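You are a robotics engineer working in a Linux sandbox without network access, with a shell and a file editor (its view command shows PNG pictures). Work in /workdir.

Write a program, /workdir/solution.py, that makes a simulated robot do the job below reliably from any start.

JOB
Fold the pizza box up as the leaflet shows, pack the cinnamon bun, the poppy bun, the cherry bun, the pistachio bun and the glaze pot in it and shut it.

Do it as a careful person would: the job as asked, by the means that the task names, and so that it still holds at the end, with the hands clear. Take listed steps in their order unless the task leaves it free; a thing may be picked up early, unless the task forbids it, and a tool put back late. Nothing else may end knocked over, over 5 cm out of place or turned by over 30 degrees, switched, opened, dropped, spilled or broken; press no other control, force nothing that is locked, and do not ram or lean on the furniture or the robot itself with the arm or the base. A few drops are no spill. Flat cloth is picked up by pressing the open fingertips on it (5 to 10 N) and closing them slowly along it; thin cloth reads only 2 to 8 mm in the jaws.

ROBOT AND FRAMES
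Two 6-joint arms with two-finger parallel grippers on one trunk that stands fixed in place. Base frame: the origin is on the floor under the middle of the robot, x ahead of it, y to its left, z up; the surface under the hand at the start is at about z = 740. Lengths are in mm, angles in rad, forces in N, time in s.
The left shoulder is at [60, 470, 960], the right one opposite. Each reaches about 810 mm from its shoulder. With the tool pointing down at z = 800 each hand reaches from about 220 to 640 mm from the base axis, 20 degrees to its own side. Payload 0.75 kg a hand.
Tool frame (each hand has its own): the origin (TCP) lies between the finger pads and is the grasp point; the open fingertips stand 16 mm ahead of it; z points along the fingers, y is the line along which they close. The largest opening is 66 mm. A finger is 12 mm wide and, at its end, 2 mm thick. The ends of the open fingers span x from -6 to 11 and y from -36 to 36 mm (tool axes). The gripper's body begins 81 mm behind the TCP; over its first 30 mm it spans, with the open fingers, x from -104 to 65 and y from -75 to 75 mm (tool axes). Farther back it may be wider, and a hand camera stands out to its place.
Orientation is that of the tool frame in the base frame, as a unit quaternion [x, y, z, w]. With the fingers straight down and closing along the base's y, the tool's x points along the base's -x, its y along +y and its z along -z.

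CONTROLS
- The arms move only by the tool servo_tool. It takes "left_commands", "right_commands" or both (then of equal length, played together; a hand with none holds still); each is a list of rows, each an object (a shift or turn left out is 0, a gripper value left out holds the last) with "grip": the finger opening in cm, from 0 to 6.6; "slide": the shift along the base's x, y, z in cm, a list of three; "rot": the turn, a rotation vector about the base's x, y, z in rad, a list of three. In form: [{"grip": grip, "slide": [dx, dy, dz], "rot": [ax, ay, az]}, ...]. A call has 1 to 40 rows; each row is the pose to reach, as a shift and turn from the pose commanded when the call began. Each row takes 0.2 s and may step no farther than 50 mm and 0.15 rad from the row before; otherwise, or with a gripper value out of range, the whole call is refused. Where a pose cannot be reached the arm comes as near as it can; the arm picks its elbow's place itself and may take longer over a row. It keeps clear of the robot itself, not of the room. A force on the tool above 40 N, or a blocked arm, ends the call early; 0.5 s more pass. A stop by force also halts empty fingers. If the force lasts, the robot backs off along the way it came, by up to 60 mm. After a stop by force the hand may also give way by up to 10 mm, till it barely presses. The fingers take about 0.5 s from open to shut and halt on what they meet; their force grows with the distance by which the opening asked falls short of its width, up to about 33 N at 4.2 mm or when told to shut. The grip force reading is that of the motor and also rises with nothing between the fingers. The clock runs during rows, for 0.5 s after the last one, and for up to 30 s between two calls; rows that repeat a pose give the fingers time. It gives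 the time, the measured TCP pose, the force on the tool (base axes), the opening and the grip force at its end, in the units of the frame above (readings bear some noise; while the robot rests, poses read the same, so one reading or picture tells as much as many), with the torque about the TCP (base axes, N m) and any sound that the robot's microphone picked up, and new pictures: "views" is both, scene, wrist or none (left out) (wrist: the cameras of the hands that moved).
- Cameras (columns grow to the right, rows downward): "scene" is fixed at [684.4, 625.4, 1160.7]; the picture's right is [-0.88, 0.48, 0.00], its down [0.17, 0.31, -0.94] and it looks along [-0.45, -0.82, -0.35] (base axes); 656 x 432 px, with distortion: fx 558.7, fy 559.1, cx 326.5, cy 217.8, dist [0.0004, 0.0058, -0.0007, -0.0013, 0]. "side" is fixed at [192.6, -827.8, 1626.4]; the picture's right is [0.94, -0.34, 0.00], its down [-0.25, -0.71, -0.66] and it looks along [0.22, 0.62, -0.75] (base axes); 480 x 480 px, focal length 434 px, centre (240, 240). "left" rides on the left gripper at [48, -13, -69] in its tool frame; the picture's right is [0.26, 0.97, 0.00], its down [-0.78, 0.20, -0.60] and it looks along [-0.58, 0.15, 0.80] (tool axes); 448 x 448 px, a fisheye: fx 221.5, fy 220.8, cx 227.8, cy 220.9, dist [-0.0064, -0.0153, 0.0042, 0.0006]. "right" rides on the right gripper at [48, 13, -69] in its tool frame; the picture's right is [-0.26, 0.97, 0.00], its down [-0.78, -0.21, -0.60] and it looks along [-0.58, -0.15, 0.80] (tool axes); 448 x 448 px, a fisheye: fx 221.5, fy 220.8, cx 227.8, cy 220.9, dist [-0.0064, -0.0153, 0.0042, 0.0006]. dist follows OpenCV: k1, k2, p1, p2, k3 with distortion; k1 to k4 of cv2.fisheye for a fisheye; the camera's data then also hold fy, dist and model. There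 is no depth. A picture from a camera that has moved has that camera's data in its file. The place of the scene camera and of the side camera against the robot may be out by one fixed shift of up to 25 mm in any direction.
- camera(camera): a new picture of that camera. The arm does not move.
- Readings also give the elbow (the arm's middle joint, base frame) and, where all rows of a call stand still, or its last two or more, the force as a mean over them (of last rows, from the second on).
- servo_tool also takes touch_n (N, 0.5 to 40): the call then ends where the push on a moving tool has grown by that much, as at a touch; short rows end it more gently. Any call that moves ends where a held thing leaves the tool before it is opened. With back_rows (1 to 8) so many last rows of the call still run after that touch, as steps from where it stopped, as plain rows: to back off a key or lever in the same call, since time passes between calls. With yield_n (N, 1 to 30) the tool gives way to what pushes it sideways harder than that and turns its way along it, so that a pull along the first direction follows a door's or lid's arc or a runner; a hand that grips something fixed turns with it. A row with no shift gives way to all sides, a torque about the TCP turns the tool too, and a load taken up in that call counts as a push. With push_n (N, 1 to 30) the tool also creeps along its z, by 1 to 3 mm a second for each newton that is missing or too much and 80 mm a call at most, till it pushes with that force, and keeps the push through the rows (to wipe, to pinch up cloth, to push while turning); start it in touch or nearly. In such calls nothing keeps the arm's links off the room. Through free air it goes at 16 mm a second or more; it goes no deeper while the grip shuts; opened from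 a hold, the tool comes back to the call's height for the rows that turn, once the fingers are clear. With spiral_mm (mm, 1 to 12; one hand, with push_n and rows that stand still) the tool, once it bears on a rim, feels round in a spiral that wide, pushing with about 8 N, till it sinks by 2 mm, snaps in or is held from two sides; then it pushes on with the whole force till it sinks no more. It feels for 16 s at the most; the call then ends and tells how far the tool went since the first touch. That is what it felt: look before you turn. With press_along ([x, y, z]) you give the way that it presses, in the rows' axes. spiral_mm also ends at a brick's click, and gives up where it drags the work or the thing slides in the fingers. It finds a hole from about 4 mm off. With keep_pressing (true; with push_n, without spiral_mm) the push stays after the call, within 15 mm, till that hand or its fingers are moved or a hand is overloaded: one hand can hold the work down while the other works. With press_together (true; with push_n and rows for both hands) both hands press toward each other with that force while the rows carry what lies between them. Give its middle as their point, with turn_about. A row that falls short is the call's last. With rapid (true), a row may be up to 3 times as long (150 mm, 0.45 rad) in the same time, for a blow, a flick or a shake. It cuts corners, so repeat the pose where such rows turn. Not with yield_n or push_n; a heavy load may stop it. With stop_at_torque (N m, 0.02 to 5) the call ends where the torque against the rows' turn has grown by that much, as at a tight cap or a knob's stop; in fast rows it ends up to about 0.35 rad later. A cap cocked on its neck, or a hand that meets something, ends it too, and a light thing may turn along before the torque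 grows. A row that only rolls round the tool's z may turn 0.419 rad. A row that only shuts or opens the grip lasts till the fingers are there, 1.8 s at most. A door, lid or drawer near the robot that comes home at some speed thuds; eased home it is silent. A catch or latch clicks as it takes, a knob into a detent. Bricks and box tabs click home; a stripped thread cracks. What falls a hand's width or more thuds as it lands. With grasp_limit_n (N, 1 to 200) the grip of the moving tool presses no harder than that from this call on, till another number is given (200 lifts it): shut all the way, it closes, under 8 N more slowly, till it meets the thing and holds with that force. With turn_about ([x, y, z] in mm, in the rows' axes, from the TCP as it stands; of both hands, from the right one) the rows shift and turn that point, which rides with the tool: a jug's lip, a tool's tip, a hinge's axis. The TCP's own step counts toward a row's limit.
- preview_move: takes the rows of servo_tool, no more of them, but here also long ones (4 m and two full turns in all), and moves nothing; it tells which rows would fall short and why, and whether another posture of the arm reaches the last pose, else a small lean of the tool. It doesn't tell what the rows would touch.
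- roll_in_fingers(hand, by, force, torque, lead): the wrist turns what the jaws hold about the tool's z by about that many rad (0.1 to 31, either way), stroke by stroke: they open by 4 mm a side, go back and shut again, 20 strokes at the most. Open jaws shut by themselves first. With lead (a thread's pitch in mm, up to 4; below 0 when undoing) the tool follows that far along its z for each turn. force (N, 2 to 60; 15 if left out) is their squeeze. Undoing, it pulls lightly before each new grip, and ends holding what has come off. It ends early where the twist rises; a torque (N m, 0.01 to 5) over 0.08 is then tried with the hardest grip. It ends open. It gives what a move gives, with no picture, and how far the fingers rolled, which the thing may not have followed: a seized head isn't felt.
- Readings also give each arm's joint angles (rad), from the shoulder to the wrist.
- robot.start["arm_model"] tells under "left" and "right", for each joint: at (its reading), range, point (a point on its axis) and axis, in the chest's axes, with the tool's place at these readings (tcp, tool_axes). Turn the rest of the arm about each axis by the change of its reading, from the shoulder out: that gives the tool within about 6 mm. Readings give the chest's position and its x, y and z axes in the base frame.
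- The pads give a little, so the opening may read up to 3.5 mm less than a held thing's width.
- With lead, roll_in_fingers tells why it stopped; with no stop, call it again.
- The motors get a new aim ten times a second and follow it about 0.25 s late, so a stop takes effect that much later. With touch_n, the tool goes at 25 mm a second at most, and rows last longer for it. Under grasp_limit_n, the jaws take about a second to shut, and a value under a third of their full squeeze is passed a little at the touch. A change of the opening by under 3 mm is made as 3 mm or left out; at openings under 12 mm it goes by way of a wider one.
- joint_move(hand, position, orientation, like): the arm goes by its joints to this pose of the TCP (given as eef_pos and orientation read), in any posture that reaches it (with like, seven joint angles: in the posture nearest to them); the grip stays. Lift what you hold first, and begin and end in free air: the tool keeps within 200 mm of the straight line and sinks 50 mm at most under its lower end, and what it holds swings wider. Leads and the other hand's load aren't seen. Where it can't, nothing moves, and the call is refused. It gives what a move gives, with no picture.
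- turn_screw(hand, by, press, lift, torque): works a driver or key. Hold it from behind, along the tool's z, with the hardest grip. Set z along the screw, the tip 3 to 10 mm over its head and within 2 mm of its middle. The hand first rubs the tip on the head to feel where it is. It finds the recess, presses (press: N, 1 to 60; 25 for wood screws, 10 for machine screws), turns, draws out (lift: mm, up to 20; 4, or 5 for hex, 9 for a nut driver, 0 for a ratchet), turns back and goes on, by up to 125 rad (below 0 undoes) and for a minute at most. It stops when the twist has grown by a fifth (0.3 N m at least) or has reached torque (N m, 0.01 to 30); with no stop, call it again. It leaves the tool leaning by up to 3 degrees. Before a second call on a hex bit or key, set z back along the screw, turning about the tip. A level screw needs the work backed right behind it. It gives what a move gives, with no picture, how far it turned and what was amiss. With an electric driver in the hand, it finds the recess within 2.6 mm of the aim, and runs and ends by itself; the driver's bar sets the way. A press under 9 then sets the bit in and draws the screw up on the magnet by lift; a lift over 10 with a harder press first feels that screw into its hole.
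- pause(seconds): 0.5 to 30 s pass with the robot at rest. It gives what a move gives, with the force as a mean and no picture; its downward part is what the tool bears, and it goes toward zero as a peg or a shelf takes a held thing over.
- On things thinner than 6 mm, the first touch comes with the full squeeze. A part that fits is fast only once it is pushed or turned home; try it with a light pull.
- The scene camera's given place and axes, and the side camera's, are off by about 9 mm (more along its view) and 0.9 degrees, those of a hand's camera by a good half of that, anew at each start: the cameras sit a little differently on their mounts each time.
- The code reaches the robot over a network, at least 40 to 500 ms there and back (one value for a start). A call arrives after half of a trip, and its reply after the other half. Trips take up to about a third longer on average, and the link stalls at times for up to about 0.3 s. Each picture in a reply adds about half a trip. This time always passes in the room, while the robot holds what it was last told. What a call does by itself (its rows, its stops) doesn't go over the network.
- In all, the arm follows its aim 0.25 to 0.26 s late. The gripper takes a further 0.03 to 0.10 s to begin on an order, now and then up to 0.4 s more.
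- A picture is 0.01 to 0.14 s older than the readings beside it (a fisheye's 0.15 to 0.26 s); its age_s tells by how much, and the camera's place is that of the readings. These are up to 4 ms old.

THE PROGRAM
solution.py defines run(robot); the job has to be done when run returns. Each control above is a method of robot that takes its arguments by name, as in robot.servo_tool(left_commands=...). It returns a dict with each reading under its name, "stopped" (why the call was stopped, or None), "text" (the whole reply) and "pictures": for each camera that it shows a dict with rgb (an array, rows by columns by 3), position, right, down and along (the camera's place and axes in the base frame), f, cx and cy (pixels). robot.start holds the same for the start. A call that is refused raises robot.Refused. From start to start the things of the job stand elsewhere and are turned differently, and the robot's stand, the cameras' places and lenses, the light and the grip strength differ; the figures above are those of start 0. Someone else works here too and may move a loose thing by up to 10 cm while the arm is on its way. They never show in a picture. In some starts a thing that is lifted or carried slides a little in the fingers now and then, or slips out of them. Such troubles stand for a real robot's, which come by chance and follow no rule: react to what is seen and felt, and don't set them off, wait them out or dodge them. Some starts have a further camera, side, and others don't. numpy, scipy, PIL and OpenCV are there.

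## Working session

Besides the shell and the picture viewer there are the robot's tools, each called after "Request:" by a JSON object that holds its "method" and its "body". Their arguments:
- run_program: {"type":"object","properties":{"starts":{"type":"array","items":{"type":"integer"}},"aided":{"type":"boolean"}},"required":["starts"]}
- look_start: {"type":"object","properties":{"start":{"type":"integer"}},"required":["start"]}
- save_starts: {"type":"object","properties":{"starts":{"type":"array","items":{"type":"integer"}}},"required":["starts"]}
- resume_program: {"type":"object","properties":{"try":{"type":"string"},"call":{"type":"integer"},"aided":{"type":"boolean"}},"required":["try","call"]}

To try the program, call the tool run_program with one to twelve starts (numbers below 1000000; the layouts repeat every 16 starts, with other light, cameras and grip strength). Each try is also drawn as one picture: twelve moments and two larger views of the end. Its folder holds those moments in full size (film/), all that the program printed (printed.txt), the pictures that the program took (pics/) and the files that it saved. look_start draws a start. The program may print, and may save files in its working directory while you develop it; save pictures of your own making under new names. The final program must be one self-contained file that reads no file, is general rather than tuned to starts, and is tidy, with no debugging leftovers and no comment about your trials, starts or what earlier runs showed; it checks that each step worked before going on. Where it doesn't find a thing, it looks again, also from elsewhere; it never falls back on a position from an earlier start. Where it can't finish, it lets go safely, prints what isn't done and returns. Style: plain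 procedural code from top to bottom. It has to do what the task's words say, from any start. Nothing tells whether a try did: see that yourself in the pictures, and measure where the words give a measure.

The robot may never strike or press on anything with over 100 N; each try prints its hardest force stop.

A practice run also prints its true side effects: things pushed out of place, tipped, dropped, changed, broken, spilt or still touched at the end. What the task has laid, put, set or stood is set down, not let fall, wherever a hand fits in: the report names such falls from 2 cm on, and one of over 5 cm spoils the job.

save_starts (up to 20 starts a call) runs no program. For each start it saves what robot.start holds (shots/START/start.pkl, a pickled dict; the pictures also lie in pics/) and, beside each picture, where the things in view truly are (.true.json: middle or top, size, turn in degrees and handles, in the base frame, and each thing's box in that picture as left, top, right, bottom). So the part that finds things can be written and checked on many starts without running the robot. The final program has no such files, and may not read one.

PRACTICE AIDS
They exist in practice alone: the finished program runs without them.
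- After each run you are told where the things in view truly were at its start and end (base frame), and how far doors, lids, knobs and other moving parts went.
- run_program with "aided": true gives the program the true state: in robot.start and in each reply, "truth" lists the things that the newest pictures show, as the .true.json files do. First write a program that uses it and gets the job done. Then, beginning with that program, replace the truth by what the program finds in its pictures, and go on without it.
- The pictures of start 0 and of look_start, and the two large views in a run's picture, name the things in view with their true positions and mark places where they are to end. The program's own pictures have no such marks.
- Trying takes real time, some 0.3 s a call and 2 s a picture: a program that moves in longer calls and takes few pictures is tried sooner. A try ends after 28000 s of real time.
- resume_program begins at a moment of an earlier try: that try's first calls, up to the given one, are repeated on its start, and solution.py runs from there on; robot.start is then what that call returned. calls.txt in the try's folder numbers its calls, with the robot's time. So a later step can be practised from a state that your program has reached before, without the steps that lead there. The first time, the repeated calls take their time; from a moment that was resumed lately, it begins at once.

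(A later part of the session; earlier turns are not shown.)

```bash
cd /workdir && cat fold.py
```

```text
# Flaps that are raised off the table: the middle of the crease, the way the flap points, its width, and the places
# along the crease where a hand may take it.
FLAPS = {"right side": ((91.5, 0), (1, 0), 53.0, (0, -40, 40)), "left side": ((-91.5, 0), (-1, 0), 53.0, (0, -40, 40)),
         "right wing": ((87, 258), (1, 0), 44.5, (0, -25, 25)), "left wing": ((-87, 258), (-1, 0), 44.5, (0, -25, 25)),
         "flap": ((0, 333.4), (0, 1), 44.3, (0, -35, 35)),
         "wall top": ((0, -149.5), (0, -1), 56.0, (0,)), "front wall": ((0, -96.5), (0, -1), 56.0, (0, -25, -50))}


def finger_at(point, R, offset, grip=None, force=None):
    """The step that puts the jaws' lowest corner, offset mm along their closing line, at a point."""
    return step(point - R @ [3.5 - 5 * np.tanh(12 * R[2, 0]), offset, 0], R, grip, force)


def flap_step(hold, tilt, u, z, offset, grip=None, press=0.0):
    """The hand tilts inward over a flap's crease. The point of the jaws that lies offset mm inward of their middle
    is u mm outside the crease and z mm over the table."""
    name, flip, lean, along = hold
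    (x, y), (dx, dy) = FLAPS[name][:2]
    out = box_way(dx, dy)
    R = tool_axes(np.sin(tilt) * out - np.cos(tilt) * UP, flip * out) @ rot_y(lean)
    return finger_at(on_box(x + along * dy, y + along * dx, z) + u * out, R, -flip * offset, grip, -press * UP)


def flap_gap(steps, width):
    """How far the hand keeps from the lid's raised flap in these steps."""
    x, y, z = np.concatenate([(tip + hand_points(width) @ R.T - BOX["at"]) @ rot_z(BOX["yaw"]) for tip, R, _, _ in steps]).T
    return np.max([np.abs(x) - 80, np.abs(y - 335) - 4, z - 47], axis=0).min()


def flap_hold(name, poses, hand="right", most_lean=1.0):
    """The best way for a hand to go through these poses at a flap, and its leeway; more lean than wanted counts as less leeway."""
    best = (-np.inf, -1.0, None)
    for lean, along, flip in product((0, -0.17, 0.17, -0.35, 0.35, -0.5, 0.5), FLAPS[name][3], (1, -1)):
        hold, cost, unwanted = (name, flip, lean, along), 0.15 * abs(lean) + abs(along) / 2000, 0.29 * max(abs(lean) - most_lean, 0)
        if best[0] <= 0.12 - cost - unwanted:
            steps = [flap_step(hold, *pose) for pose in poses]
            room = min(leeway(hand, steps), 0.12, (flap_gap(steps, 2 * poses[0][3]) - 2) / 50 if "wing" in name else 1) - unwanted
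            best = max(best, (room - cost, room, hold))
    return best[2], best[1]


def bite_hold(name, top):
    return flap_hold(name, [(-0.08, -5, 70, 33), (-0.12, -5, 3, 33)] + [(t, -18, 3, 30) for t in (top / 3, top / 1.5, top)], most_lean=0)


def pinch_hold(name, top):
    bending = [(t, -r * np.sin(t), r * np.cos(t), 0) for t, r in ((0, 28), (top / 2, 28), (top, 28), (top - 0.8, 85))]
    return flap_hold(name, [(0, 25, 65, 0), (0, 25, 10, 0)] + bending, most_lean=0.2)


def come_down(pose, grip, clear=20):
    """Brings the right hand to just over a pose, trims it there and lowers it."""
    travel("right", pose[0] + clear * UP, pose[1], grip, TABLE + 110)
    settle("right")
    move("right", pose[0], speed=50)


def tilt_at(name):
    along = true_pose("right")[1][:, 2]
    return np.arctan2(along @ box_way(*FLAPS[name][1]), -along[2])


def outer_finger(name):
    """How far the right hand's outer fingertip is outside a flap's crease, and how high."""
    (tip, R), out = true_pose("right"), box_way(*FLAPS[name][1])
    point = tip + np.sign(R[:, 1] @ out) * R[:, 1] * ARM["right"]["width"] / 2
    return (point - on_box(*FLAPS[name][0])) @ out, point[2]


def bite(name, squeeze, flat):
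    """The outer finger slides up to the flap's edge, the inner one stands on the card inside the crease, and the hand
    squeezes and tilts, which lifts the edge; then it lets the flap spring back. The jaws never close so far that the
    inner finger gets to the crease, where it would stick."""
    arm, size, angle = ARM["right"], FLAPS[name][2], max(ANGLE[name], 0)
    top = np.radians(33 if flat else 48)
    hold = bite_hold(name, top)[0]
    reach = size * np.cos(angle) + 2 * np.sin(angle)
    width, hover = min(OPEN, reach + 18), 0 if flat else min(12 * angle, 3)
    inset, level, weight = width - reach, -0.04 + min(angle / 4, 0.05) * (not flat), max(22, 1.65 * squeeze)
    tilts = np.r_[-0.02, 0.02, np.linspace(0, top, int(top / 0.08) + 1)[1:]]

    def sliding(u, press):
        return flap_step(hold, -0.085, reach + u, hover, -width / 2, width, press * flat)

    def standing(tilt, w, grip, press=weight):
        return flap_step(hold, tilt, -inset - 5, CARD, w / 2, grip, press)

    def spans(inside):
        rise = np.minimum(np.sin(angle) + (3 + inside * np.sin(tilts)) / size, 0.8)
        return size * np.sqrt(1 - rise ** 2) + inside * np.cos(tilts)
    come_down(sliding(8, 3), width, 15 + size * np.sin(angle))
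    follow({"right": [sliding(u, 3) for u in (8, 8, 5, 2, -1, -4, -5)]})
    for u in (-9, -13, -17):
        if outer_finger(name)[0] > reach - 1.5:
            note("u%.0f" % (outer_finger(name)[0] - reach))
            follow({"right": [sliding(u, 1)] * 2})
    if flat:
        follow({"right": [sliding(-5, 18)] * 2})
        ground = outer_finger(name)[1]
        for _ in range(4):
            follow({"right": [standing(level, width, width, 20)] * 2})
            gap = outer_finger(name)[1] - ground
            note("g%.1f" % gap)
            if gap > 0.15:
                level -= (gap - 0.2) / width
                break
            level += 0.015
    follow({"right": [standing(level, width, width)] * 2 + [standing(level, width - 1, reach + 2)] * 4}, grasp_limit_n=squeeze)
    note("c%.0f" % (arm["width"] - width))
    widths = spans(np.clip(arm["width"] + 1.5 - reach, 1, inset))
    widths += np.linspace(arm["width"] - widths[0], -3 * top, len(tilts))
    follow({"right": [standing(t, w, least, weight - 8 * t) for t, w, least in zip(tilts, widths, spans(4) - 2)]})
    wait(4)
    note("t%.0f/%.0f" % (arm["width"] - widths[-1], spans(4)[-1] - 2 - widths[-1]), name)
    tilt = tilt_at(name)
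    opening = [standing(tilt, w, w, 6) for w in np.linspace(arm["width"], OPEN, 5)] + [standing(tilt, OPEN, OPEN, 6)]
    rising = [flap_step(hold, tilt, -inset - 5, CARD + z, OPEN / 2) for z in (0, 6, 12, 17)]
    righting = [flap_step(hold, tilt * (1 - u), (inset + 12) * min(2 * u, 1) - inset - 5, CARD + 17 + 12 * u, OPEN / 2) for u in np.arange(1, 8) / 7]
    follow({"right": opening + rising + righting})
    move("right", arm["aim"][0] + 50 * UP)


def pinch_over(name, top):
    """Stands a half raised flap upright between the fingers and holds it bent far inward, so that it springs back to upright."""
    arm, size, angle = ARM["right"], FLAPS[name][2], ANGLE[name]
    hold, overlap = pinch_hold(name, top)[0], 0.34 * size
    high = max(0.9 * size + 2 - overlap, 30)
    low = np.clip(size * np.sin(angle) + 2 - overlap, CARD + 1, high)
    inner, outer = (low - 3) / np.tan(angle) - 2, size * np.cos(angle) + 2
    middle = (inner + outer) / 2
    come_down(flap_step(hold, 0, middle, low, 0), abs(outer - inner) + 16, overlap + 15)
    follow({"right": [flap_step(hold, 0, middle, low, 0, 0)] * 3
            + [flap_step(hold, 0, middle * (1 - u), low + (high - low) * u, 0, 0) for u in np.linspace(0, 1, 9)[1:]]
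            + [flap_step(hold, 0, 0, high, 0, 0)] * 2 + [flap_step(hold, 0, 0, high - 2, 0, 0, 6)] * 2}, grasp_limit_n=200)
    note("r%.1f" % arm["width"], name)
    radius = true_pose("right")[0][2] - TABLE - 1.5
    top = min(top, np.arctan((radius + 86 * np.cos(hold[2]) - 20 * np.sin(abs(hold[2]))) / 77))

    def pinched(t, press):
        return flap_step(hold, t, -radius * np.sin(t), 1.5 + radius * np.cos(t), 0, 0, press)
    if 0.8 < arm["width"] < 4:
        follow({"right": [pinched(t, 6) for t in np.linspace(0, top, 10)] + [pinched(top, 6)]})
        wait(7)
        note("o", name)
        follow({"right": [pinched(t, 2) for t in np.linspace(tilt_at(name), top - 0.8, 7)]})
        ANGLE[name] = 0.635 * (top + 1.4)
    move("right", arm["aim"][0], grip=30 if arm["width"] < 4 else OPEN, hold=3)
    move("right", arm["aim"][0] - 60 * arm["aim"][1][:, 2])


def ear_step(corner, flip, degrees, width, z=CARD, press=0.0):
    """One finger stands on the floor inside a corner; the other is swung round it, from outside the side wall inward.
    The hand first leans back, so that the standing finger props the side wall, and at the end away from that wall."""
    sx, sy = corner

    def ahead(a):
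        return box_way(-sx * np.sin(np.radians(a)), sy * np.cos(np.radians(a)))
    way, bias = ahead(degrees - 90), 0.08 * flip * sx * sy
    lean = np.interp(degrees, (75, 150), (-0.1, 0.27)) + bias
    upright = np.interp(-bias, (-0.1, 0.27), (75, 150))
    R = tool_axes(0.06 * way - np.tan(lean) * ahead(degrees) - UP, flip * way)
    point = on_box(65.5 * sx, 51.7 * sy, z) - 5 * (1 - np.tanh(12 * lean)) * ahead(upright)
    return finger_at(point, R, -flip * width / 2, width if width > 3 else 0, -press * UP)


EAR_SWEEP = [(a, np.interp(a, (66, 80, 95, 120, 135, 150), (66, 57, 44, 25, 14, 2))) for a in range(30, 151, 6)]


def ear_hold(corner):
    return max((leeway("right", [ear_step(corner, flip, *EAR_SWEEP[0], 75)] + [ear_step(corner, flip, *s) for s in EAR_SWEEP[::2]]), flip)
               for flip in (1, -1))[::-1]


def fold_ear(corner):
    arm = ARM["right"]
    flip, room = ear_hold(corner)
    travel("right", *ear_step(corner, flip, *EAR_SWEEP[0], 75)[:2], OPEN, TABLE + 90)
    settle("right")
    follow({"right": line(arm["aim"], ear_step(corner, flip, *EAR_SWEEP[0]), 70) + [ear_step(corner, flip, *EAR_SWEEP[0], press=18)] * 2})
    for i in range(0, len(EAR_SWEEP), 4):
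        follow({"right": [ear_step(corner, flip, *s, press=20) for s in EAR_SWEEP[i:i + 4]]}, grasp_limit_n=200)
    wait(5)
    note("e", corner)
    follow({"right": [ear_step(corner, flip, *s, press=12) for s in ((144, 11), (138, 19), (132, 27), (126, 34), (120, 41), (114, 47), (108, 53))]})
    move("right", arm["aim"][0] + 75 * UP)


def box_route(at, yaw):
    """The box's places on the way to a new one."""
    count = int(max(np.linalg.norm(at - BOX["at"]) / 13, abs(yaw - BOX["yaw"]) / 0.04)) + 1
    return [{"at": BOX["at"] + (at - BOX["at"]) * u, "yaw": BOX["yaw"] + (yaw - BOX["yaw"]) * u} for u in np.arange(count + 1) / count]


def best_path(route, holds, pose):
    """The right hand's steps along the box's route, in the best of these holds, which are given with their costs."""
    rated = []
    for cost, hold in holds:
        path = []
        for place in route:
            BOX.update(place)
            path.append(pose(*hold))
        rated.append((min(leeway("right", path[::3] + path[-1:]), 0.12) - cost, len(rated), path))
    BOX.update(route[0])
    return max(rated)[2]


def haul(route, path):
    """Takes the box along its route; if the hand is stopped, the box has come as far as the hand."""
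    try:
        follow({"right": path[:1] * 4 + path + path[-1:]}, grasp_limit_n=200)
    finally:
        BOX.update(route[np.argmin([np.linalg.norm(pose[0] - ARM["right"]["aim"][0]) for pose in path])])


def drag_box(route):
    """Presses the fingertips on the box's floor and draws it over the table."""
    def pose(closing, lean, spot):
        return finger_at(on_box(0, spot, CARD), tool_axes(-UP, box_way(*closing)) @ rot_y(lean), 0, 20, -18 * UP)
    holds = product(((1, 0), (-1, 0), (0, 1), (0, -1)), (0, -0.3, 0.3), (0, 50))
    path = best_path(route, [(0.15 * abs(hold[1]) + hold[2] / 2000, hold) for hold in holds], pose)
    come_down(path[0], 20)
    haul(route, path)
    move("right", path[-1][0] + 70 * UP)


def slide_box(route, walls):
    """Takes one of these standing walls between the fingers and slides the box over the table. A loose wall is eased
    upright by that; a locked one is eased outward, where it leaves room for the lid's wing."""
    def pose(*hold):
        tilt = -0.05 if ANGLE["front wall"] > 1.4 else ANGLE[hold[0]] + 0.05 - np.pi / 2
        return flap_step(hold, tilt, -28 * np.sin(tilt), 28 * np.cos(tilt), 0, 0)
    holds = product(walls, (1, -1), (0, -0.3, 0.3), (0, -40, 40))
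    path = best_path(route, [(0.15 * abs(hold[2]) + abs(hold[3]) / 2000, hold) for hold in holds], pose)
    tip, R = path[0][:2]
    travel("right", tip - 45 * R[:, 2], R, 40, TABLE + 110)
    settle("right")
    move("right", tip, speed=70)
    haul(route, path)
    move("right", path[-1][0], grip=30, hold=2)
    move("right", path[-1][0] - 50 * path[-1][1][:, 2])


def room_at(needs, gap, at, yaw):
    """The least margin, in mm, with the box at these places. A need is a kind and a point of the box: the right or the
    left hand has to reach it, the table has to be under it, or it has to be clear; the card keeps a gap from other things."""
    def spots(points):
        return at[:, None] + np.array(points, float) @ rot_z(yaw).T
    card = (card_points()[::3] - BOX["at"]) @ rot_z(BOX["yaw"])
    margins = [charted("clear", spots(card)) - gap + 15 * (card[:, 2] > 20), charted("inside", spots([(80, -80, 0), (80, 80, 0), (0, 240, 0)]))]
    for kind, x, y in needs:
        spot = spots([(x, y, 0)])
        reach = np.hypot(spot[..., 0] - 60, spot[..., 1] - (470 if kind == "left" else -470))
        margins.append(615 - reach if kind == "left" else np.min([590 - reach, reach - 230, spot[..., 0] - 205], 0) if kind == "right" else charted(kind, spot))
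    return np.hstack(margins).min(1)


def best_place(needs, gap, ease, turnable, pull):
    """The place and turn that leave the most room and ease, drawn toward the left shoulder by pull, on a way that is clear;
    None if the box stands about as well where it is."""
    old = dict(BOX)
    places = np.stack(np.meshgrid(np.arange(300, 540, 6.0), np.arange(-420, 60, 6.0), [TABLE]), -1).reshape(-1, 3)
    yaws = np.pi + np.radians(np.arange(-18, 25, 6)) if turnable else np.array([old["yaw"]])
    cramped = min(room_at([], 3, old["at"][None], old["yaw"])[0], 0)

    def rate(at, yaw):
        way = np.min([room_at([], 3, old["at"] + (at - old["at"]) * u, old["yaw"] + (yaw - old["yaw"]) * u) for u in (0.25, 0.5, 0.75)], 0)
        return (np.minimum(room_at(needs, gap, at, yaw), 5 if pull else 40) + 3 * np.minimum(way - cramped, 0) - 25 * abs(yaw - np.pi)
                - 0.02 * np.linalg.norm(at - old["at"], axis=1) - pull * np.linalg.norm(at[:, :2] - SHOULDER["left"], axis=1))
    rates = np.array([rate(places, yaw) for yaw in yaws])
    best, found = rate(old["at"][None], old["yaw"])[0] + 250 * min(ease() - 0.12, 0) + 5, None
    for tries in range(150):
        i, j = np.unravel_index(rates.argmax(), rates.shape)
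        if rates[i, j] <= best:
            break
        BOX.update(at=places[j], yaw=yaws[i])
        eased = rates[i, j] + 250 * min(ease() - 0.12, 0)
        if eased > best:
            best, found = eased, (places[j].copy(), yaws[i])
        rates[np.hypot(100 * (yaws - yaws[i])[:, None], np.linalg.norm(places - places[j], axis=1)) < 17 + tries / 5] = -np.inf
    BOX.update(old)
    return found


def make_room(name, needs, gap, ease, enough=0.0, pull=0.0):
    """Moves the box, if it has too little room or the arms too little ease for the next piece of work, and looks at the
    named panel again."""
    for _ in range(3):
        walls = [wall for wall in ("right side", "left side") if ANGLE[wall] > 1.1]
        room = room_at(needs, gap, BOX["at"][None], BOX["yaw"])[0]
        if room > enough and ease() > 0.04 and (abs(BOX["yaw"] - np.pi) < 0.45 or not walls):
            return
        place = best_place(needs, gap, ease, bool(walls), pull)
        note("[room %.0f,%.2f%s]" % (room, ease(), ">%.0f to %d,%d y%.0f" % (room_at(needs, gap, place[0][None], place[1])[0], *place[0][:2], np.degrees(place[1])) if place else ""))
        if place is None or (np.linalg.norm(place[0] - BOX["at"]) + 150 * abs(place[1] - BOX["yaw"]) < 14 and ease() > -0.02):
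            return
        if walls:
            attempt(slide_box, box_route(*place), walls)
        else:
            attempt(drag_box, box_route(*place))
        look_at(name, {})


def raise_flap(name, least, top, squeeze, half=29):
    """Works at a flap till it keeps at least that many degrees: with bites up to the angle half, then with pinches, which
    tilt it top degrees past upright. The bites squeeze lightly once it is off the table, and harder while they don't lift it."""
    crease, out, size = np.array(FLAPS[name][0]), np.array(FLAPS[name][1]), FLAPS[name][2]
    needs = [("right", *crease), ("right", *crease + 0.6 * size * out), ("inside", *crease + (size + 14) * out), ("clear", *crease + (size + 36) * out)]
    enough, effort, top = 0, 1.0, np.radians(top)
    look_at(name, {name: (0, 30 if ANGLE[name] < 0.2 else 105)})
    for _ in range(24):
        if ANGLE[name] > np.radians(least):
            return
        low = ANGLE[name] < np.radians(half)
        make_room(name, needs, 18, lambda: min(pinch_hold(name, top)[1], bite_hold(name, 0.84)[1] if low else 1), enough)
        before, flat = ANGLE[name], ANGLE[name] < np.radians(6)
        done = attempt(bite, name, effort * (squeeze if flat else 6), flat) if low else attempt(pinch_over, name, top)
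        look_at(name)
        effort = 1.0 if ANGLE[name] > (np.radians(6) if flat else before + 0.05) else min(1.13 * effort, 1.45)
        enough, least = 0 if done else np.inf, least if low else least - 0.4
    raise Stuck("the %s does not stay up" % name)


def turn_ear_in(name):
    corner, enough = (1 if "right" in name else -1, 1 if "back" in name else -1), 0
    needs = [("right", 65 * corner[0], 52 * corner[1]), ("clear", 150 * corner[0], 80 * corner[1])]
    look_at(name, {name: (-9, 30)})
    for _ in range(5):
        make_room(name, needs, 8, lambda: ear_hold(corner)[1], enough)
        enough = 0 if attempt(fold_ear, corner) else 35
        look_at(name, {name: (-9, 105), PANELS[name][0]: (60, 96)})
        if ANGLE[name] > np.radians(72):
            return
    raise Stuck("the %s does not stay in" % name)


def floor_hold():
    """The step in which the right hand's fingertips hold the box's floor down, leaning back over the lid, and its leeway."""
    rated = []
    for lean in (0.5, 0.35):
        R = tool_axes(box_way(0, -np.sin(lean), -np.cos(lean)), box_way(1, 0))
        pose = finger_at(on_box(0, 5, CARD), R if R[:, 0] @ box_way(0, -1) > 0 else R @ rot_z(np.pi), 0, 40, -18 * UP)
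        rated.append((pose, leeway("right", [pose])))
    return max(rated, key=lambda hold: min(hold[1], 0.1))


def lifting(wall, grip=0, back=0):
    """The jaws hold the inner wall near its edge, while the front wall stands at that angle."""
    way = min(wall + ANGLE["wall top"], 1.71)
    return way - np.pi / 2, 53 * np.cos(wall) + (38 + back) * np.cos(way), 1.5 + 53 * np.sin(wall) + (38 + back) * np.sin(way), 0, grip


def ploughing(wall, gap=0, back=0):
    """The back of the inner finger lies under the top of the front wall, which stands at that angle."""
    slant = np.interp(wall, (0.6, 1.1), (0.62, 0.8))
    face = slant - 0.35
    offset = 3.5 + gap + max(0, 9 * np.sin(wall + face - np.pi / 2))
    u = 55 * np.cos(wall) + (back - 9) * np.sin(face) + offset * np.cos(face)
    z = 1.5 + 55 * np.sin(wall) + (back - 9) * np.cos(face) - offset * np.sin(face)
    return -slant, u, z, 7, 14, 0


def folding(degrees):
    """The outer finger props the upright front wall; the inner one has brought the inner wall round by that angle from flat."""
    slope, tilt, lever = np.radians(degrees), np.interp(degrees, (150, 215), (0.8, 0)), np.interp(degrees, (180, 250), (25, 39))
    u = -6.5 + lever * np.cos(slope) + 1.5 * np.sin(slope)
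    z = np.interp(degrees, (145, 190), (58, 54)) + lever * np.sin(slope) - 1.5 * np.cos(slope)
    width = (1.5 - u) / np.cos(tilt)
    return -tilt, u, z, width / 2, width, np.interp(degrees, (165, 220), (0, 6))


CLIMB = [(3, 50, 14), (3, 54, 14), (1.5, 57, 17), (-2, 60, 20), (-6, 62, 23), (-10, 64, 26), (-14, 66, 29), (-18, 68, 32), (-22, 70, 36), (-26, 71, 40)]


def roll_hold():
    return flap_hold("front wall", [lifting(0, back=45), lifting(0), lifting(1.25), ploughing(0.6, 12, 50), ploughing(0.6, 12)]
                     + [folding(degrees) for degrees in (150, 180, 215, 250)] + [(0, 1.5, 65, -15)], "left")


def left_through(hold, poses, **options):
    follow({"left": [flap_step(hold, *pose) for pose in poses]}, **options)


def left_to(hold, over, pose, grip):
    travel("left", *flap_step(hold, *over)[:2], grip, TABLE + 130)
    settle("left")
    move("left", flap_step(hold, *pose)[0], speed=60)


def crease_front(hold):
    """Takes the inner wall, which stands up from the front wall, and lifts that far enough to keep a slope."""
    arm, angle = ARM["left"], ANGLE["front wall"]
    left_to(hold, lifting(angle, back=45), lifting(angle), 34)
    left_through(hold, [lifting(angle)] * 5, grasp_limit_n=200)
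    note("w%.1f" % arm["width"], "roll")
    if not 0.8 < arm["width"] < 4:
        raise Hindered
    left_through(hold, [lifting(wall) for wall in np.linspace(angle, 1.25, 20)])
    wait(5)
    note("", "roll")
    left_through(hold, [lifting(wall) for wall in np.linspace(1.25, 0.7, 7)])
    ANGLE["front wall"] = 0.6
    move("left", arm["aim"][0], grip=34, hold=2)
    move("left", arm["aim"][0] - 40 * arm["aim"][1][:, 2])
    note("", "roll")


def fold_inner_wall(hold):
    """Pushes the front wall upright, climbs over it with one finger and folds the inner wall down over the ears."""
    angle = ANGLE["front wall"]
    left_to(hold, ploughing(angle, 12, 50), ploughing(angle, 8), 14)
    path = [ploughing(wall) for wall in np.linspace(angle, np.pi / 2, 12)]
    path += [(-0.8, u, z, width / 2, width, 0) for u, z, width in CLIMB] + [folding(degrees) for degrees in range(150, 251, 5)]
    for i in range(0, len(path), 4):
        left_through(hold, path[i:i + 4], grasp_limit_n=200)
        note("F%.0f:" % NOW["reply"]["left_force"][2], "roll")


def stroke_home(hold):
    """Closes the fingers on the double wall and strokes it down, harder each time, till its tabs click into the floor."""
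    arm = ARM["left"]
    for squeeze in (9, 12, 15):
        for width in (18, 15, 12, 9, 7, 7):
            left_through(hold, [(0, 1.5, 16, -max(width, arm["width"] - 2) / 2, min(width, arm["width"]) - 2, 3)] * 3, grasp_limit_n=200)
            note("w%.1f g%.0f:" % (arm["width"], NOW["reply"]["left_gripper_force"]), "roll")
            if arm["width"] < 10:
                break
        left_through(hold, [(0, 1.5, 16, -4.5, 0, 3)] * 3 + [(0, 1.5, z, -4.5, 0, 2 * squeeze) for z in (16, 14, 12, 10, 8, 8)], grasp_limit_n=squeeze)
        note("S w%.1f z%.1f F%.0f " % (arm["width"], true_pose("left")[0][2] - TABLE, NOW["reply"]["left_force"][2]), "roll")
        left_through(hold, [(0, 1.5, 9, -width / 2, width, 2) for width in (9, 14, 14, 18, 22)])
        note("", "heard")
        if NOW["clicks"] >= 2:
            break
    left_through(hold, [(0, 1.5, 12, -13, 30)] * 2 + [(0, 1.5, z, -11, 30) for z in (30, 48, 66)])


def roll_over():
    """The right hand holds the floor down while the left one does what is left to do at the front wall."""
    hold, pose = roll_hold()[0], floor_hold()[0]
    come_down(pose, 40, 30)
    follow({"right": [pose] * 3})
    if ANGLE["front wall"] < np.radians(25):
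        crease_front(hold)
    if ANGLE["front wall"] < np.radians(80):
        fold_inner_wall(hold)
    else:
        left_to(hold, (0, 1.5, 75, -12), (0, 1.5, 16, -12), 36)
    stroke_home(hold)
    move("right", ARM["right"]["aim"][0] + 90 * UP)


def calibrate_left():
    """Calibrates the left hand against the box, which has to stay where the right hand saw it."""
    for _ in range(3):
        before = BOX["at"].copy()
        good = calibrate(use_hand("left"), (-120, 0), 12)
        look_at("front wall", {})
        if good and np.linalg.norm(BOX["at"] - before) < 6:
            return
    raise Stuck("the left hand's camera can't be made to agree with the right one's")


def lock_front():
    needs = [("left", 50, -96.5), ("clear", 50, -160), ("clear", 0, -160), ("right", 0, 5)]
    NOW["clicks"] = 0
    for _ in range(6):
        make_room("front wall", needs, 0, lambda: min(roll_hold()[1], floor_hold()[1]), 20)
        calibrate_left()
        attempt(roll_over)
        if NOW["clicks"] >= 2:
            ANGLE.update({name: np.pi / 2 for name in PANELS if "front" in name or "side" in name or name in family("wall top")})
        look_at("front wall", {"front wall": (0, 96), "wall top": (40, 105), "inner wall": (0, 105)} if NOW["clicks"] < 2 else {"front wall": (40, 96)})
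        if NOW["clicks"] >= 2 and ANGLE["front wall"] > np.radians(82):
            return
    raise Stuck("the front wall's tabs don't click home")
```

```bash
cd /workdir && cat pack.py
```

```text
BUN, POT = 27.0, 21.5
GOODS = {"cinnamon bun": BUN, "poppy bun": BUN, "cherry bun": BUN, "pistachio bun": BUN, "glaze pot": POT}
SLOTS = dict(zip(GOODS, ((41, 42), (-41, 42), (-41, -40), (41, -40), (0, 1))))
# The logarithms of a filling's red, green and blue, less those of the dough.
FILLINGS = {"cinnamon bun": (-0.67, -0.8, -0.45), "poppy bun": (-1.1, -0.87, -0.25),
            "cherry bun": (-0.4, -0.9, -0.45), "pistachio bun": (-0.5, -0.13, -0.17)}
THINGS = {}
SPOKES = np.array([(np.cos(a), np.sin(a), 0) for a in np.arange(32) * np.pi / 16])


def round_rates(view, feet, radius, slack):
    """How well a picture shows a bun, or the pot, standing at each of these places, from -1 to 1. A bun is yellower than
    all around it; the pot's lid is a white ring round a yellow label."""
    green, blue = view["logs"][..., 1], np.where(view["free"] > 0, view["logs"][..., 2], np.nan)

    def ring(image, height, size):
        at = pixels(view, feet[:, None] + height * UP + np.asarray(size)[..., None] * SPOKES)
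        return cv2.remap(np.float32(image), np.float32(at), None, cv2.INTER_LINEAR, borderValue=np.nan)

    def rate(contrast):
        return np.nansum(np.tanh(contrast), axis=1) / np.maximum(np.isfinite(contrast).sum(1), 18)
    if radius == POT:
        label, white, around = ([ring(image, 29, size) for image in (blue, green - blue)] for size in (14.5 - slack / 2, 19.0, 22.5 + slack))
        return rate(np.min([white[0] - label[0] - 0.15, label[1] - white[1], white[0] - around[0]], 0) / 0.25)
    sight = feet + 12 * UP - eye(view)[1]
    outline = np.hypot(BUN, 15 * (sight / sight[:, 2:]) @ SPOKES.T)
    return rate((ring(green - blue, 12, outline - slack) - ring(green - blue, 12, outline + slack)) / 0.25)


def spot_round(views, radius, centre, span, heights, most=1):
    """The likeliest places of such a thing within span of a point, standing at one of these heights, each with its rating."""
    def grid(middle, reach, stride, levels):
        steps = np.arange(-reach, reach + 1e-6, stride)
        return np.stack(np.meshgrid(middle[0] + steps, middle[1] + steps, levels), -1).reshape(-1, 3)

    def rates(feet, slack):
        return np.mean([round_rates(view, feet, radius, slack) for view in views], 0)
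    feet, found = grid(centre, span, 3, [np.mean(heights[:2])]), []
    rough = rates(feet, 4.5)
    for _ in range(most):
        near = grid(feet[rough.argmax()], 5, 0.5, heights)
        rough[np.linalg.norm(feet - feet[rough.argmax()], axis=1) < 1.5 * radius] = -1
        fine = rates(near, 2.5)
        weights = np.exp((fine - fine.max()) / 0.02) * (near[:, 2] == near[fine.argmax(), 2])
        found.append((fine.max(), weights @ near / weights.sum()))
    return found


def filling(view, foot):
    """The colour of a bun's middle against that of its dough."""
    def colours(sizes):
        at = pixels(view, foot + np.concatenate([size * SPOKES + (28 - size ** 2 / 50) * UP for size in sizes]))
        return np.stack([sample(channel, at) for channel in np.moveaxis(view["logs"], -1, 0)], -1)
    middle = colours(np.arange(1, 7.1))
    return np.median(middle[middle[:, 0].argsort()[:24]], 0) - np.median(colours(np.arange(8, 21, 2)), 0)


def in_box(point, margin=0.0):
    return np.abs((point - BOX["at"]) @ rot_z(BOX["yaw"]))[:2].max() < 90 - margin


def find_goods(near):
    """Looks for the goods whose places aren't known, first near a point, then all over the table, and closely at each."""
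    def taken(foot):
        return any(np.linalg.norm((foot - other)[:2]) < GOODS[name] + 12 for name, other in THINGS.items())
    for target in [near, BOX["at"]] + [np.array([x, y, TABLE]) for y in (130, 300, -30, -330) for x in (370, 520)]:
        hand = use_hand("left" if target[1] > 0 else "right")
        wide = take_views(hand, target, [np.zeros(3)], 280)
        for radius in (BUN, POT):
            for rate, foot in spot_round(wide, radius, target, 180, [TABLE + 6], 5) if wide else []:
                missing = [name for name in GOODS if GOODS[name] == radius and name not in THINGS]
                if rate < 0.3 or not missing or taken(foot):
                    continue
                hand = use_hand("left" if foot[1] > 0 else "right")
                away = np.r_[unit(foot[:2] - SHOULDER[hand]), 0]
                views = take_views(hand, foot, [0.1 * away + side * np.cross(away, UP) for side in (0.42, -0.42)], 180)
                if views:
                    rate, foot = spot_round(views, radius, foot, 9, TABLE + np.array([CARD, 15, 27] if in_box(foot) else [0, 10, 21]))[0]
                    note("{%.2f" % rate)
                    if rate > 0.5 and not taken(foot):
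                        colour = np.mean([filling(view, foot) for view in views], 0)
                        THINGS[min(missing, key=lambda name: np.linalg.norm(colour - FILLINGS.get(name, 0)))] = foot
                        note("}", ("thing", foot))
        if len(THINGS) == len(GOODS):
            return
    raise Stuck("not to be found: " + ", ".join(name for name in GOODS if name not in THINGS))


def confirm(hand, name, foot):
    """Tells whether the hand's camera shows the thing about there. If so its place is noted, otherwise forgotten."""
    rate, THINGS[name] = spot_round([photograph(hand)], GOODS[name], foot, 6, [foot[2]])[0]
    note("(%.2f %.1f,%.1f)" % (rate, *(THINGS[name] - foot)[:2]), ("thing", THINGS[name]))
    if rate < 0.4:
        del THINGS[name]
    return name in THINGS


def clearance(points, names):
    """How far points keep from the box's walls, its lid's flaps and these goods."""
    x, y, z = ((points - BOX["at"]) @ rot_z(BOX["yaw"])).T
    walls = np.maximum(np.abs(np.maximum(np.abs(x) - 91.5, np.abs(y - 1) - 92)) - 2, z - 56)
    front = np.max([np.abs(x) - 93, np.abs(y + 93) - 5, z - 57], axis=0)
    lid = np.max([np.abs(x) - 90, 156 - y, y - 336, z - 47], axis=0)
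    goods = []
    for name in names:
        aside, up = np.linalg.norm(points[:, :2] - THINGS[name][:2], axis=1) - GOODS[name], points[:, 2] - THINGS[name][2] - 29
        goods.append(np.max([aside, up, 0.7 * (aside + up + 7 * (GOODS[name] == BUN))], axis=0))
    return np.min([walls, front, lid] + goods)


def round_grasp(name, foot, heading, lean):
    """The pose in which the pads meet a round thing a little over its middle."""
    R = tool_axes(-UP, (np.cos(heading), np.sin(heading), 0)) @ rot_y(lean)
    return foot + (16 if GOODS[name] == BUN else 20) * UP + R @ [-3.5, 0, 8], R


def rate_grasps(name, foot, width):
    """For each hand and lean, how well the best heading suits a thing that stands there, and that heading."""
    body, rated = hand_points(width), {}
    for lean in (0.0, -0.15, 0.15, -0.3, 0.3, -0.42, 0.42):
        headings = BOX["yaw"] + np.radians(np.arange(0, 360, 15))
        poses = [round_grasp(name, foot, heading, lean) for heading in headings]
        room = [min(clearance(tip + body @ R.T, set(THINGS) - {name}) + 2, 8) / 80 for tip, R in poses]
        for hand in ARM:
            rates = [min(free, leeway(hand, [(tip, R), (tip + 75 * UP, R)])) for free, (tip, R) in zip(room, poses)]
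            rates = [rate - 0.003 * abs(joints_for(hand, *pose)[5]) if rate > -1 else rate for rate, pose in zip(rates, poses)]
            rated[hand, lean] = max(zip(rates, headings))
    return rated


def best_carry(pick, place):
    """The rating, hand, lean and two headings of the best way from one rated place to another."""
    return max((min(pick[key][0], place[key][0]) - 0.02 * abs(key[1]),) + key + (pick[key][1], place[key][1]) for key in pick)


def next_carry(name, goal, spots):
    """Where to set a thing down next and how: at its goal, or else at a spot from which the other hand can take it there."""
    pick, place = rate_grasps(name, THINGS[name], OPEN), rate_grasps(name, goal, 2 * GOODS[name] + 5)
    ways = [(best_carry(pick, place)[0] + 0.02, tuple(goal), best_carry(pick, place))]
    for spot in spots if ways[0][0] < 0.04 else []:
        if all(np.linalg.norm((foot - spot)[:2]) > GOODS[other] + GOODS[name] + 10 for other, foot in THINGS.items()):
            there = rate_grasps(name, spot, OPEN)
            ways.append((min(best_carry(pick, there)[0], best_carry(there, place)[0]), tuple(spot), best_carry(pick, there)))
    rate, spot, way = max(ways)
    note("[%s %s %.3f l%.2f]" % (name[:3], way[1][0], rate, way[2]))
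    if rate < -0.06:
        raise Stuck("the %s can't be reached" % name)
    return (np.array(spot),) + way[1:]


def lower(hand, tip, heights):
    for height in heights:
        move(hand, tip + height * UP, speed=50, carrying=True)
        settle(hand, 1.5, 2)


def set_down(hand, name, foot, heading, lean):
    """Takes what the hand holds over the walls to a place, lets it go there and looks whether it stands."""
    tip, R = round_grasp(name, foot, heading, lean)
    over = tip + (TABLE + 70 - foot[2]) * UP
    travel(hand, over, R, None, over[2] + 30 * abs(lean), True)
    settle(hand)
    lower(hand, tip, (28, 8))
    move(hand, tip - 0.5 * UP, speed=20)
    follow({hand: [step(*ARM[hand]["aim"], 2 * GOODS[name] + 7)] * 4})
    move(hand, over, speed=90)
    move(hand, over, grip=OPEN)
    confirm(hand, name, foot)


def carry(name, foot, hand, lean, pick_heading, place_heading):
    """Takes a thing gently to a new place, or back if the way is barred. Afterwards it is among THINGS only if it is seen to stand."""
    tip, R = round_grasp(name, THINGS[name], pick_heading, lean)
    travel(use_hand(hand), tip + 45 * UP, R, OPEN, TABLE + 95)
    settle(hand)
    if not confirm(hand, name, THINGS[name]):
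        return
    stand, soft = THINGS.pop(name), GOODS[name] == BUN
    tip = round_grasp(name, stand, pick_heading, lean)[0]
    lower(hand, tip, (20, 0))
    follow({hand: [step(tip, R, 43 if soft else 0)] * 9}, grasp_limit_n=200 if soft else 8)
    note("w%.1f g%.1f" % (ARM[hand]["width"], NOW["reply"][hand + "_gripper_force"]))
    if not 34 < ARM[hand]["width"] < 50:
        raise Hindered
    try:
        set_down(hand, name, foot, place_heading, lean)
    except Hindered:
        if "held thing left" in NOW["reply"]["text"] or not 34 < ARM[hand]["width"] < 48:
            raise
        set_down(hand, name, stand, pick_heading, lean)


def review_box():
    """Looks into the box; goods that aren't where they are thought to be are forgotten."""
    views = take_views(use_hand("right"), on_box(0, 0), (box_way(0.3, -0.1), box_way(-0.3, -0.1)), 230)
    note("", ("look", "floor"))
    if not views or not track(views, {}):
        look_at("front wall", {})
    for name in [name for name in THINGS if views]:
        rate, THINGS[name] = spot_round(views, GOODS[name], THINGS[name], 6, [THINGS[name][2]])[0]
        note("<%.2f>" % rate, ("thing", THINGS[name]))
        if rate < 0.25:
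            del THINGS[name]


def pack():
    """Sets the goods down in the box in their order, each in its slot, till all are seen there."""
    def all_in():
        return all(name in settled and name in THINGS and in_box(THINGS[name], GOODS[name] - 4) and THINGS[name][2] < TABLE + 8 for name in GOODS)
    near, settled, spots = on_box(0, -250), set(), []
    for _ in range(30):
        if len(THINGS) < len(GOODS):
            find_goods(near)
        if all_in():
            review_box()
            if all_in():
                return
            continue
        name = next(name for name in GOODS if name not in settled or np.linalg.norm(THINGS[name] - on_box(*SLOTS[name], CARD)) > 8)
        spots += [] if in_box(THINGS[name]) else [THINGS[name]]
        note("\n")
        way = next_carry(name, on_box(*SLOTS[name], CARD), spots + [on_box(x, -40, CARD) for x in (41, -41, 0)])
        settled.discard(name)
        if attempt(carry, name, *way) and name in THINGS:
            settled.add(name)
        else:
            near = np.r_[ARM[way[1]]["aim"][0][:2], TABLE]
            THINGS.clear()
            review_box()
    raise Stuck("the box could not be packed")


def lid_point(back, lid, s, d):
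    """The point s mm along the lid and d mm off its inner face, at these angles of the back wall and the lid."""
    total = back + lid
    return on_box(0, 96.5 + 53.2 * np.cos(back) + s * np.cos(total) - d * np.sin(total),
                  1.5 + 53.2 * np.sin(back) + s * np.sin(total) + d * np.cos(total))


def shoehorn(share, out=0.0):
    """The jaws round the front wall lean outward, so that the back of the inner finger guides the lid's flap in."""
    width = 11 + 5.5 * share
    return -0.55 * share, 1.8 + 0.52 * out, 44 - 3 * share + 0.85 * out, -width / 2, width


def front_hold():
    return flap_hold("front wall", [(0, -3.4, 100, 0), (0, -3.4, 37, 0), shoehorn(1), shoehorn(1, 50)], "left")


def lid_lift():
    """The steps by which the right hand, holding a wing, swings lid and back wall up, and their leeway."""
    def plan(side):
        inward, path = ANGLE["right wing" if side > 0 else "left wing"] - np.pi / 2, []
        for back in np.radians(np.arange(0, 73, 4)):
            tilt = 0.28 * back
            across = box_way(side * np.cos(inward), -np.sin(inward) * np.sin(back), np.sin(inward) * np.cos(back))
            along = box_way(0, np.sin(tilt), -np.cos(tilt))
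            R = tool_axes(along - across * (along @ across), across)
            R = R if R[:, 0] @ box_way(0, 1) > 0 else R @ rot_z(np.pi)
            path.append(step(lid_point(back, 0, 115, 32) + box_way(side * (87 - 32 * np.sin(inward)), 0) + R @ [-3.5, 0, 8], R, 0))
        return path, leeway("right", path)
    return max((plan(side) for side in (1, -1)), key=lambda rated: rated[1])


def crease_back_wall():
    """Takes a wing lightly, so that it can turn between the fingers, and swings the lid up; it keeps a slope afterwards."""
    path = lid_lift()[0]
    come_down(path[0], 30, 35)
    follow({"right": path[:1] * 7 + path}, grasp_limit_n=8)
    note('lift', 'lid')
    wait(5)
    follow({"right": path[::-1][:10]})
    move("right", ARM["right"]["aim"][0], grip=25, hold=3)
    move("right", ARM["right"]["aim"][0] + 75 * UP)
    ANGLE["back wall"] = 0.37


def lid_push(total, gap=0.0, press=0.0):
    """The closed fingers stand against the outside of the lid; back wall and lid make that angle together.
    While the lid is steep they push low on it, or the box would tip."""
    degrees = np.degrees(total)
    tilt = np.radians(np.interp(degrees, (30, 100, 180), (45, 38, 15)))
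    R = tool_axes(box_way(0, -np.sin(tilt), -np.cos(tilt)), box_way(1, 0))
    R = R if R[:, 0] @ box_way(0, -1) > 0 else R @ rot_z(np.pi)
    back, way = min(total, np.pi / 2), max(total, np.pi / 2 - tilt + 0.19)
    inset = np.interp(degrees, (85, 112, 150, 180), (20, 85, 85, 60))
    point = lid_point(back, total - back, 183.7, -1.5 - gap) - inset * box_way(0, np.cos(way), np.sin(way))
    corner = np.interp(total + tilt, np.radians((170, 190)), (8.5, -1.5))
    return step(point - corner * R[:, 0], R, 0, -press * UP)


def lid_ease():
    return min(front_hold()[1], lid_lift()[1], leeway("right", [lid_push(total, 10) for total in np.linspace(0.3, np.pi, 8)]))


def swing_lid():
    """The left hand holds the front wall and then guides the flap in, while the right one pushes the lid over from behind."""
    hold, gripping = front_hold()[0], (0, -3.4, 37, 0)
    use_hand("left")
    left_to(hold, (0, -3.4, 75, 0), gripping, 30)
    left_through(hold, [gripping + (0,)] * 5 + [gripping + (0, 5)] * 2, grasp_limit_n=200)
    if not 5 < ARM["left"]["width"] < 14:
        raise Hindered
    if ANGLE["back wall"] < 0.2:
        crease_back_wall()
        look_at("lid", {"back wall": (0, 60), "lid": (-9, 20)}, True)
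    start = ANGLE["back wall"] + ANGLE["lid"]
    if start < 0.2:
        raise Hindered
    tip, R = lid_push(start, 10)[:2]
    behind = tip + box_way(0, 45, 0)
    travel("right", behind, R, 0, behind[2] + 90)
    move("right", tip, speed=60)
    follow({"right": [lid_push(total) for total in np.linspace(start, np.radians(118), 34)]})
    note('118', 'lid')
    left_through(hold, [gripping] * 2 + [gripping + (11,)] * 3 + [shoehorn(share) for share in np.linspace(0, 1, 8)] + [shoehorn(1)] * 2)
    for degrees in range(118, 172, 6):
        follow({"right": [lid_push(total) for total in np.radians(degrees + np.arange(1.5, 6.1, 1.5))]})
        lag = np.linalg.norm(true_pose("right")[0] - ARM["right"]["aim"][0])
        note("L%.0f" % lag, 'lid' if degrees in (130, 148, 166) else None)
        if lag > 13:
            follow({"right": [lid_push(total) for total in np.linspace(np.radians(degrees), 0.9, 20)]})
            raise Hindered
    follow({"right": [lid_push(np.radians(172), press=5)] * 3})
    left_through(hold, [shoehorn(1, out) for out in (0.1, 5, 10, 20, 35, 50)])
    note('out', 'lid')


def shut_lid():
    if ANGLE["lid"] < np.radians(66):
        swing_lid()
    else:
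        come_down(lid_push(np.radians(172)), 0, 70)
    follow({"right": [lid_push(total, press=5) for total in np.radians(np.linspace(172, 180, 6))] + [lid_push(np.pi, press=10)] * 3})
    note('press', 'lid')
    wait(6)
    move("right", ARM["right"]["aim"][0] + 30 * UP, speed=30)
    note('off', 'lid')
    move("right", ARM["right"]["aim"][0] + 100 * UP, speed=80)


def goods_in_sight():
    """Tells, from high over the front wall, whether the lid leaves the goods to be seen."""
    views = take_views(use_hand("right"), on_box(0, 0), [box_way(0, 0.15)], 350)
    rates = [spot_round(views, GOODS[name], foot, 30, [foot[2]])[0][0] for name, foot in THINGS.items() if views]
    note("sight %s" % np.round(100 * np.array(rates)))
    return sum(rate > 0.45 for rate in rates) > 1


def close_box():
    needs = [("clear", x, -125) for x in (-90, 0, 90)]
    look_at("front wall", {})
    for _ in range(4):
        if ANGLE["back wall"] < 0.2:
            make_room("front wall", needs, 5, lid_ease, -15)
        attempt(shut_lid)
        ANGLE.update({"back wall": 0.75, "lid": 0.35})  # as high as the lid may have sprung back
        if goods_in_sight():
            look_at("lid", {"back wall": (0, 75), "lid": (-6, 60)})
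            continue
        ANGLE.update({name: np.pi / 2 for name in PANELS if name != "floor"})
        note("", ("look", "floor"))
        views = take_views("right", on_box(0, -40, 50), (box_way(0.7, -0.3), box_way(-0.7, -0.3)))
        if views and track(views, {"lid": (66, 93)}) and ANGLE["back wall"] + ANGLE["lid"] > np.radians(175):
            return
    raise Stuck("the lid does not stay shut")
```

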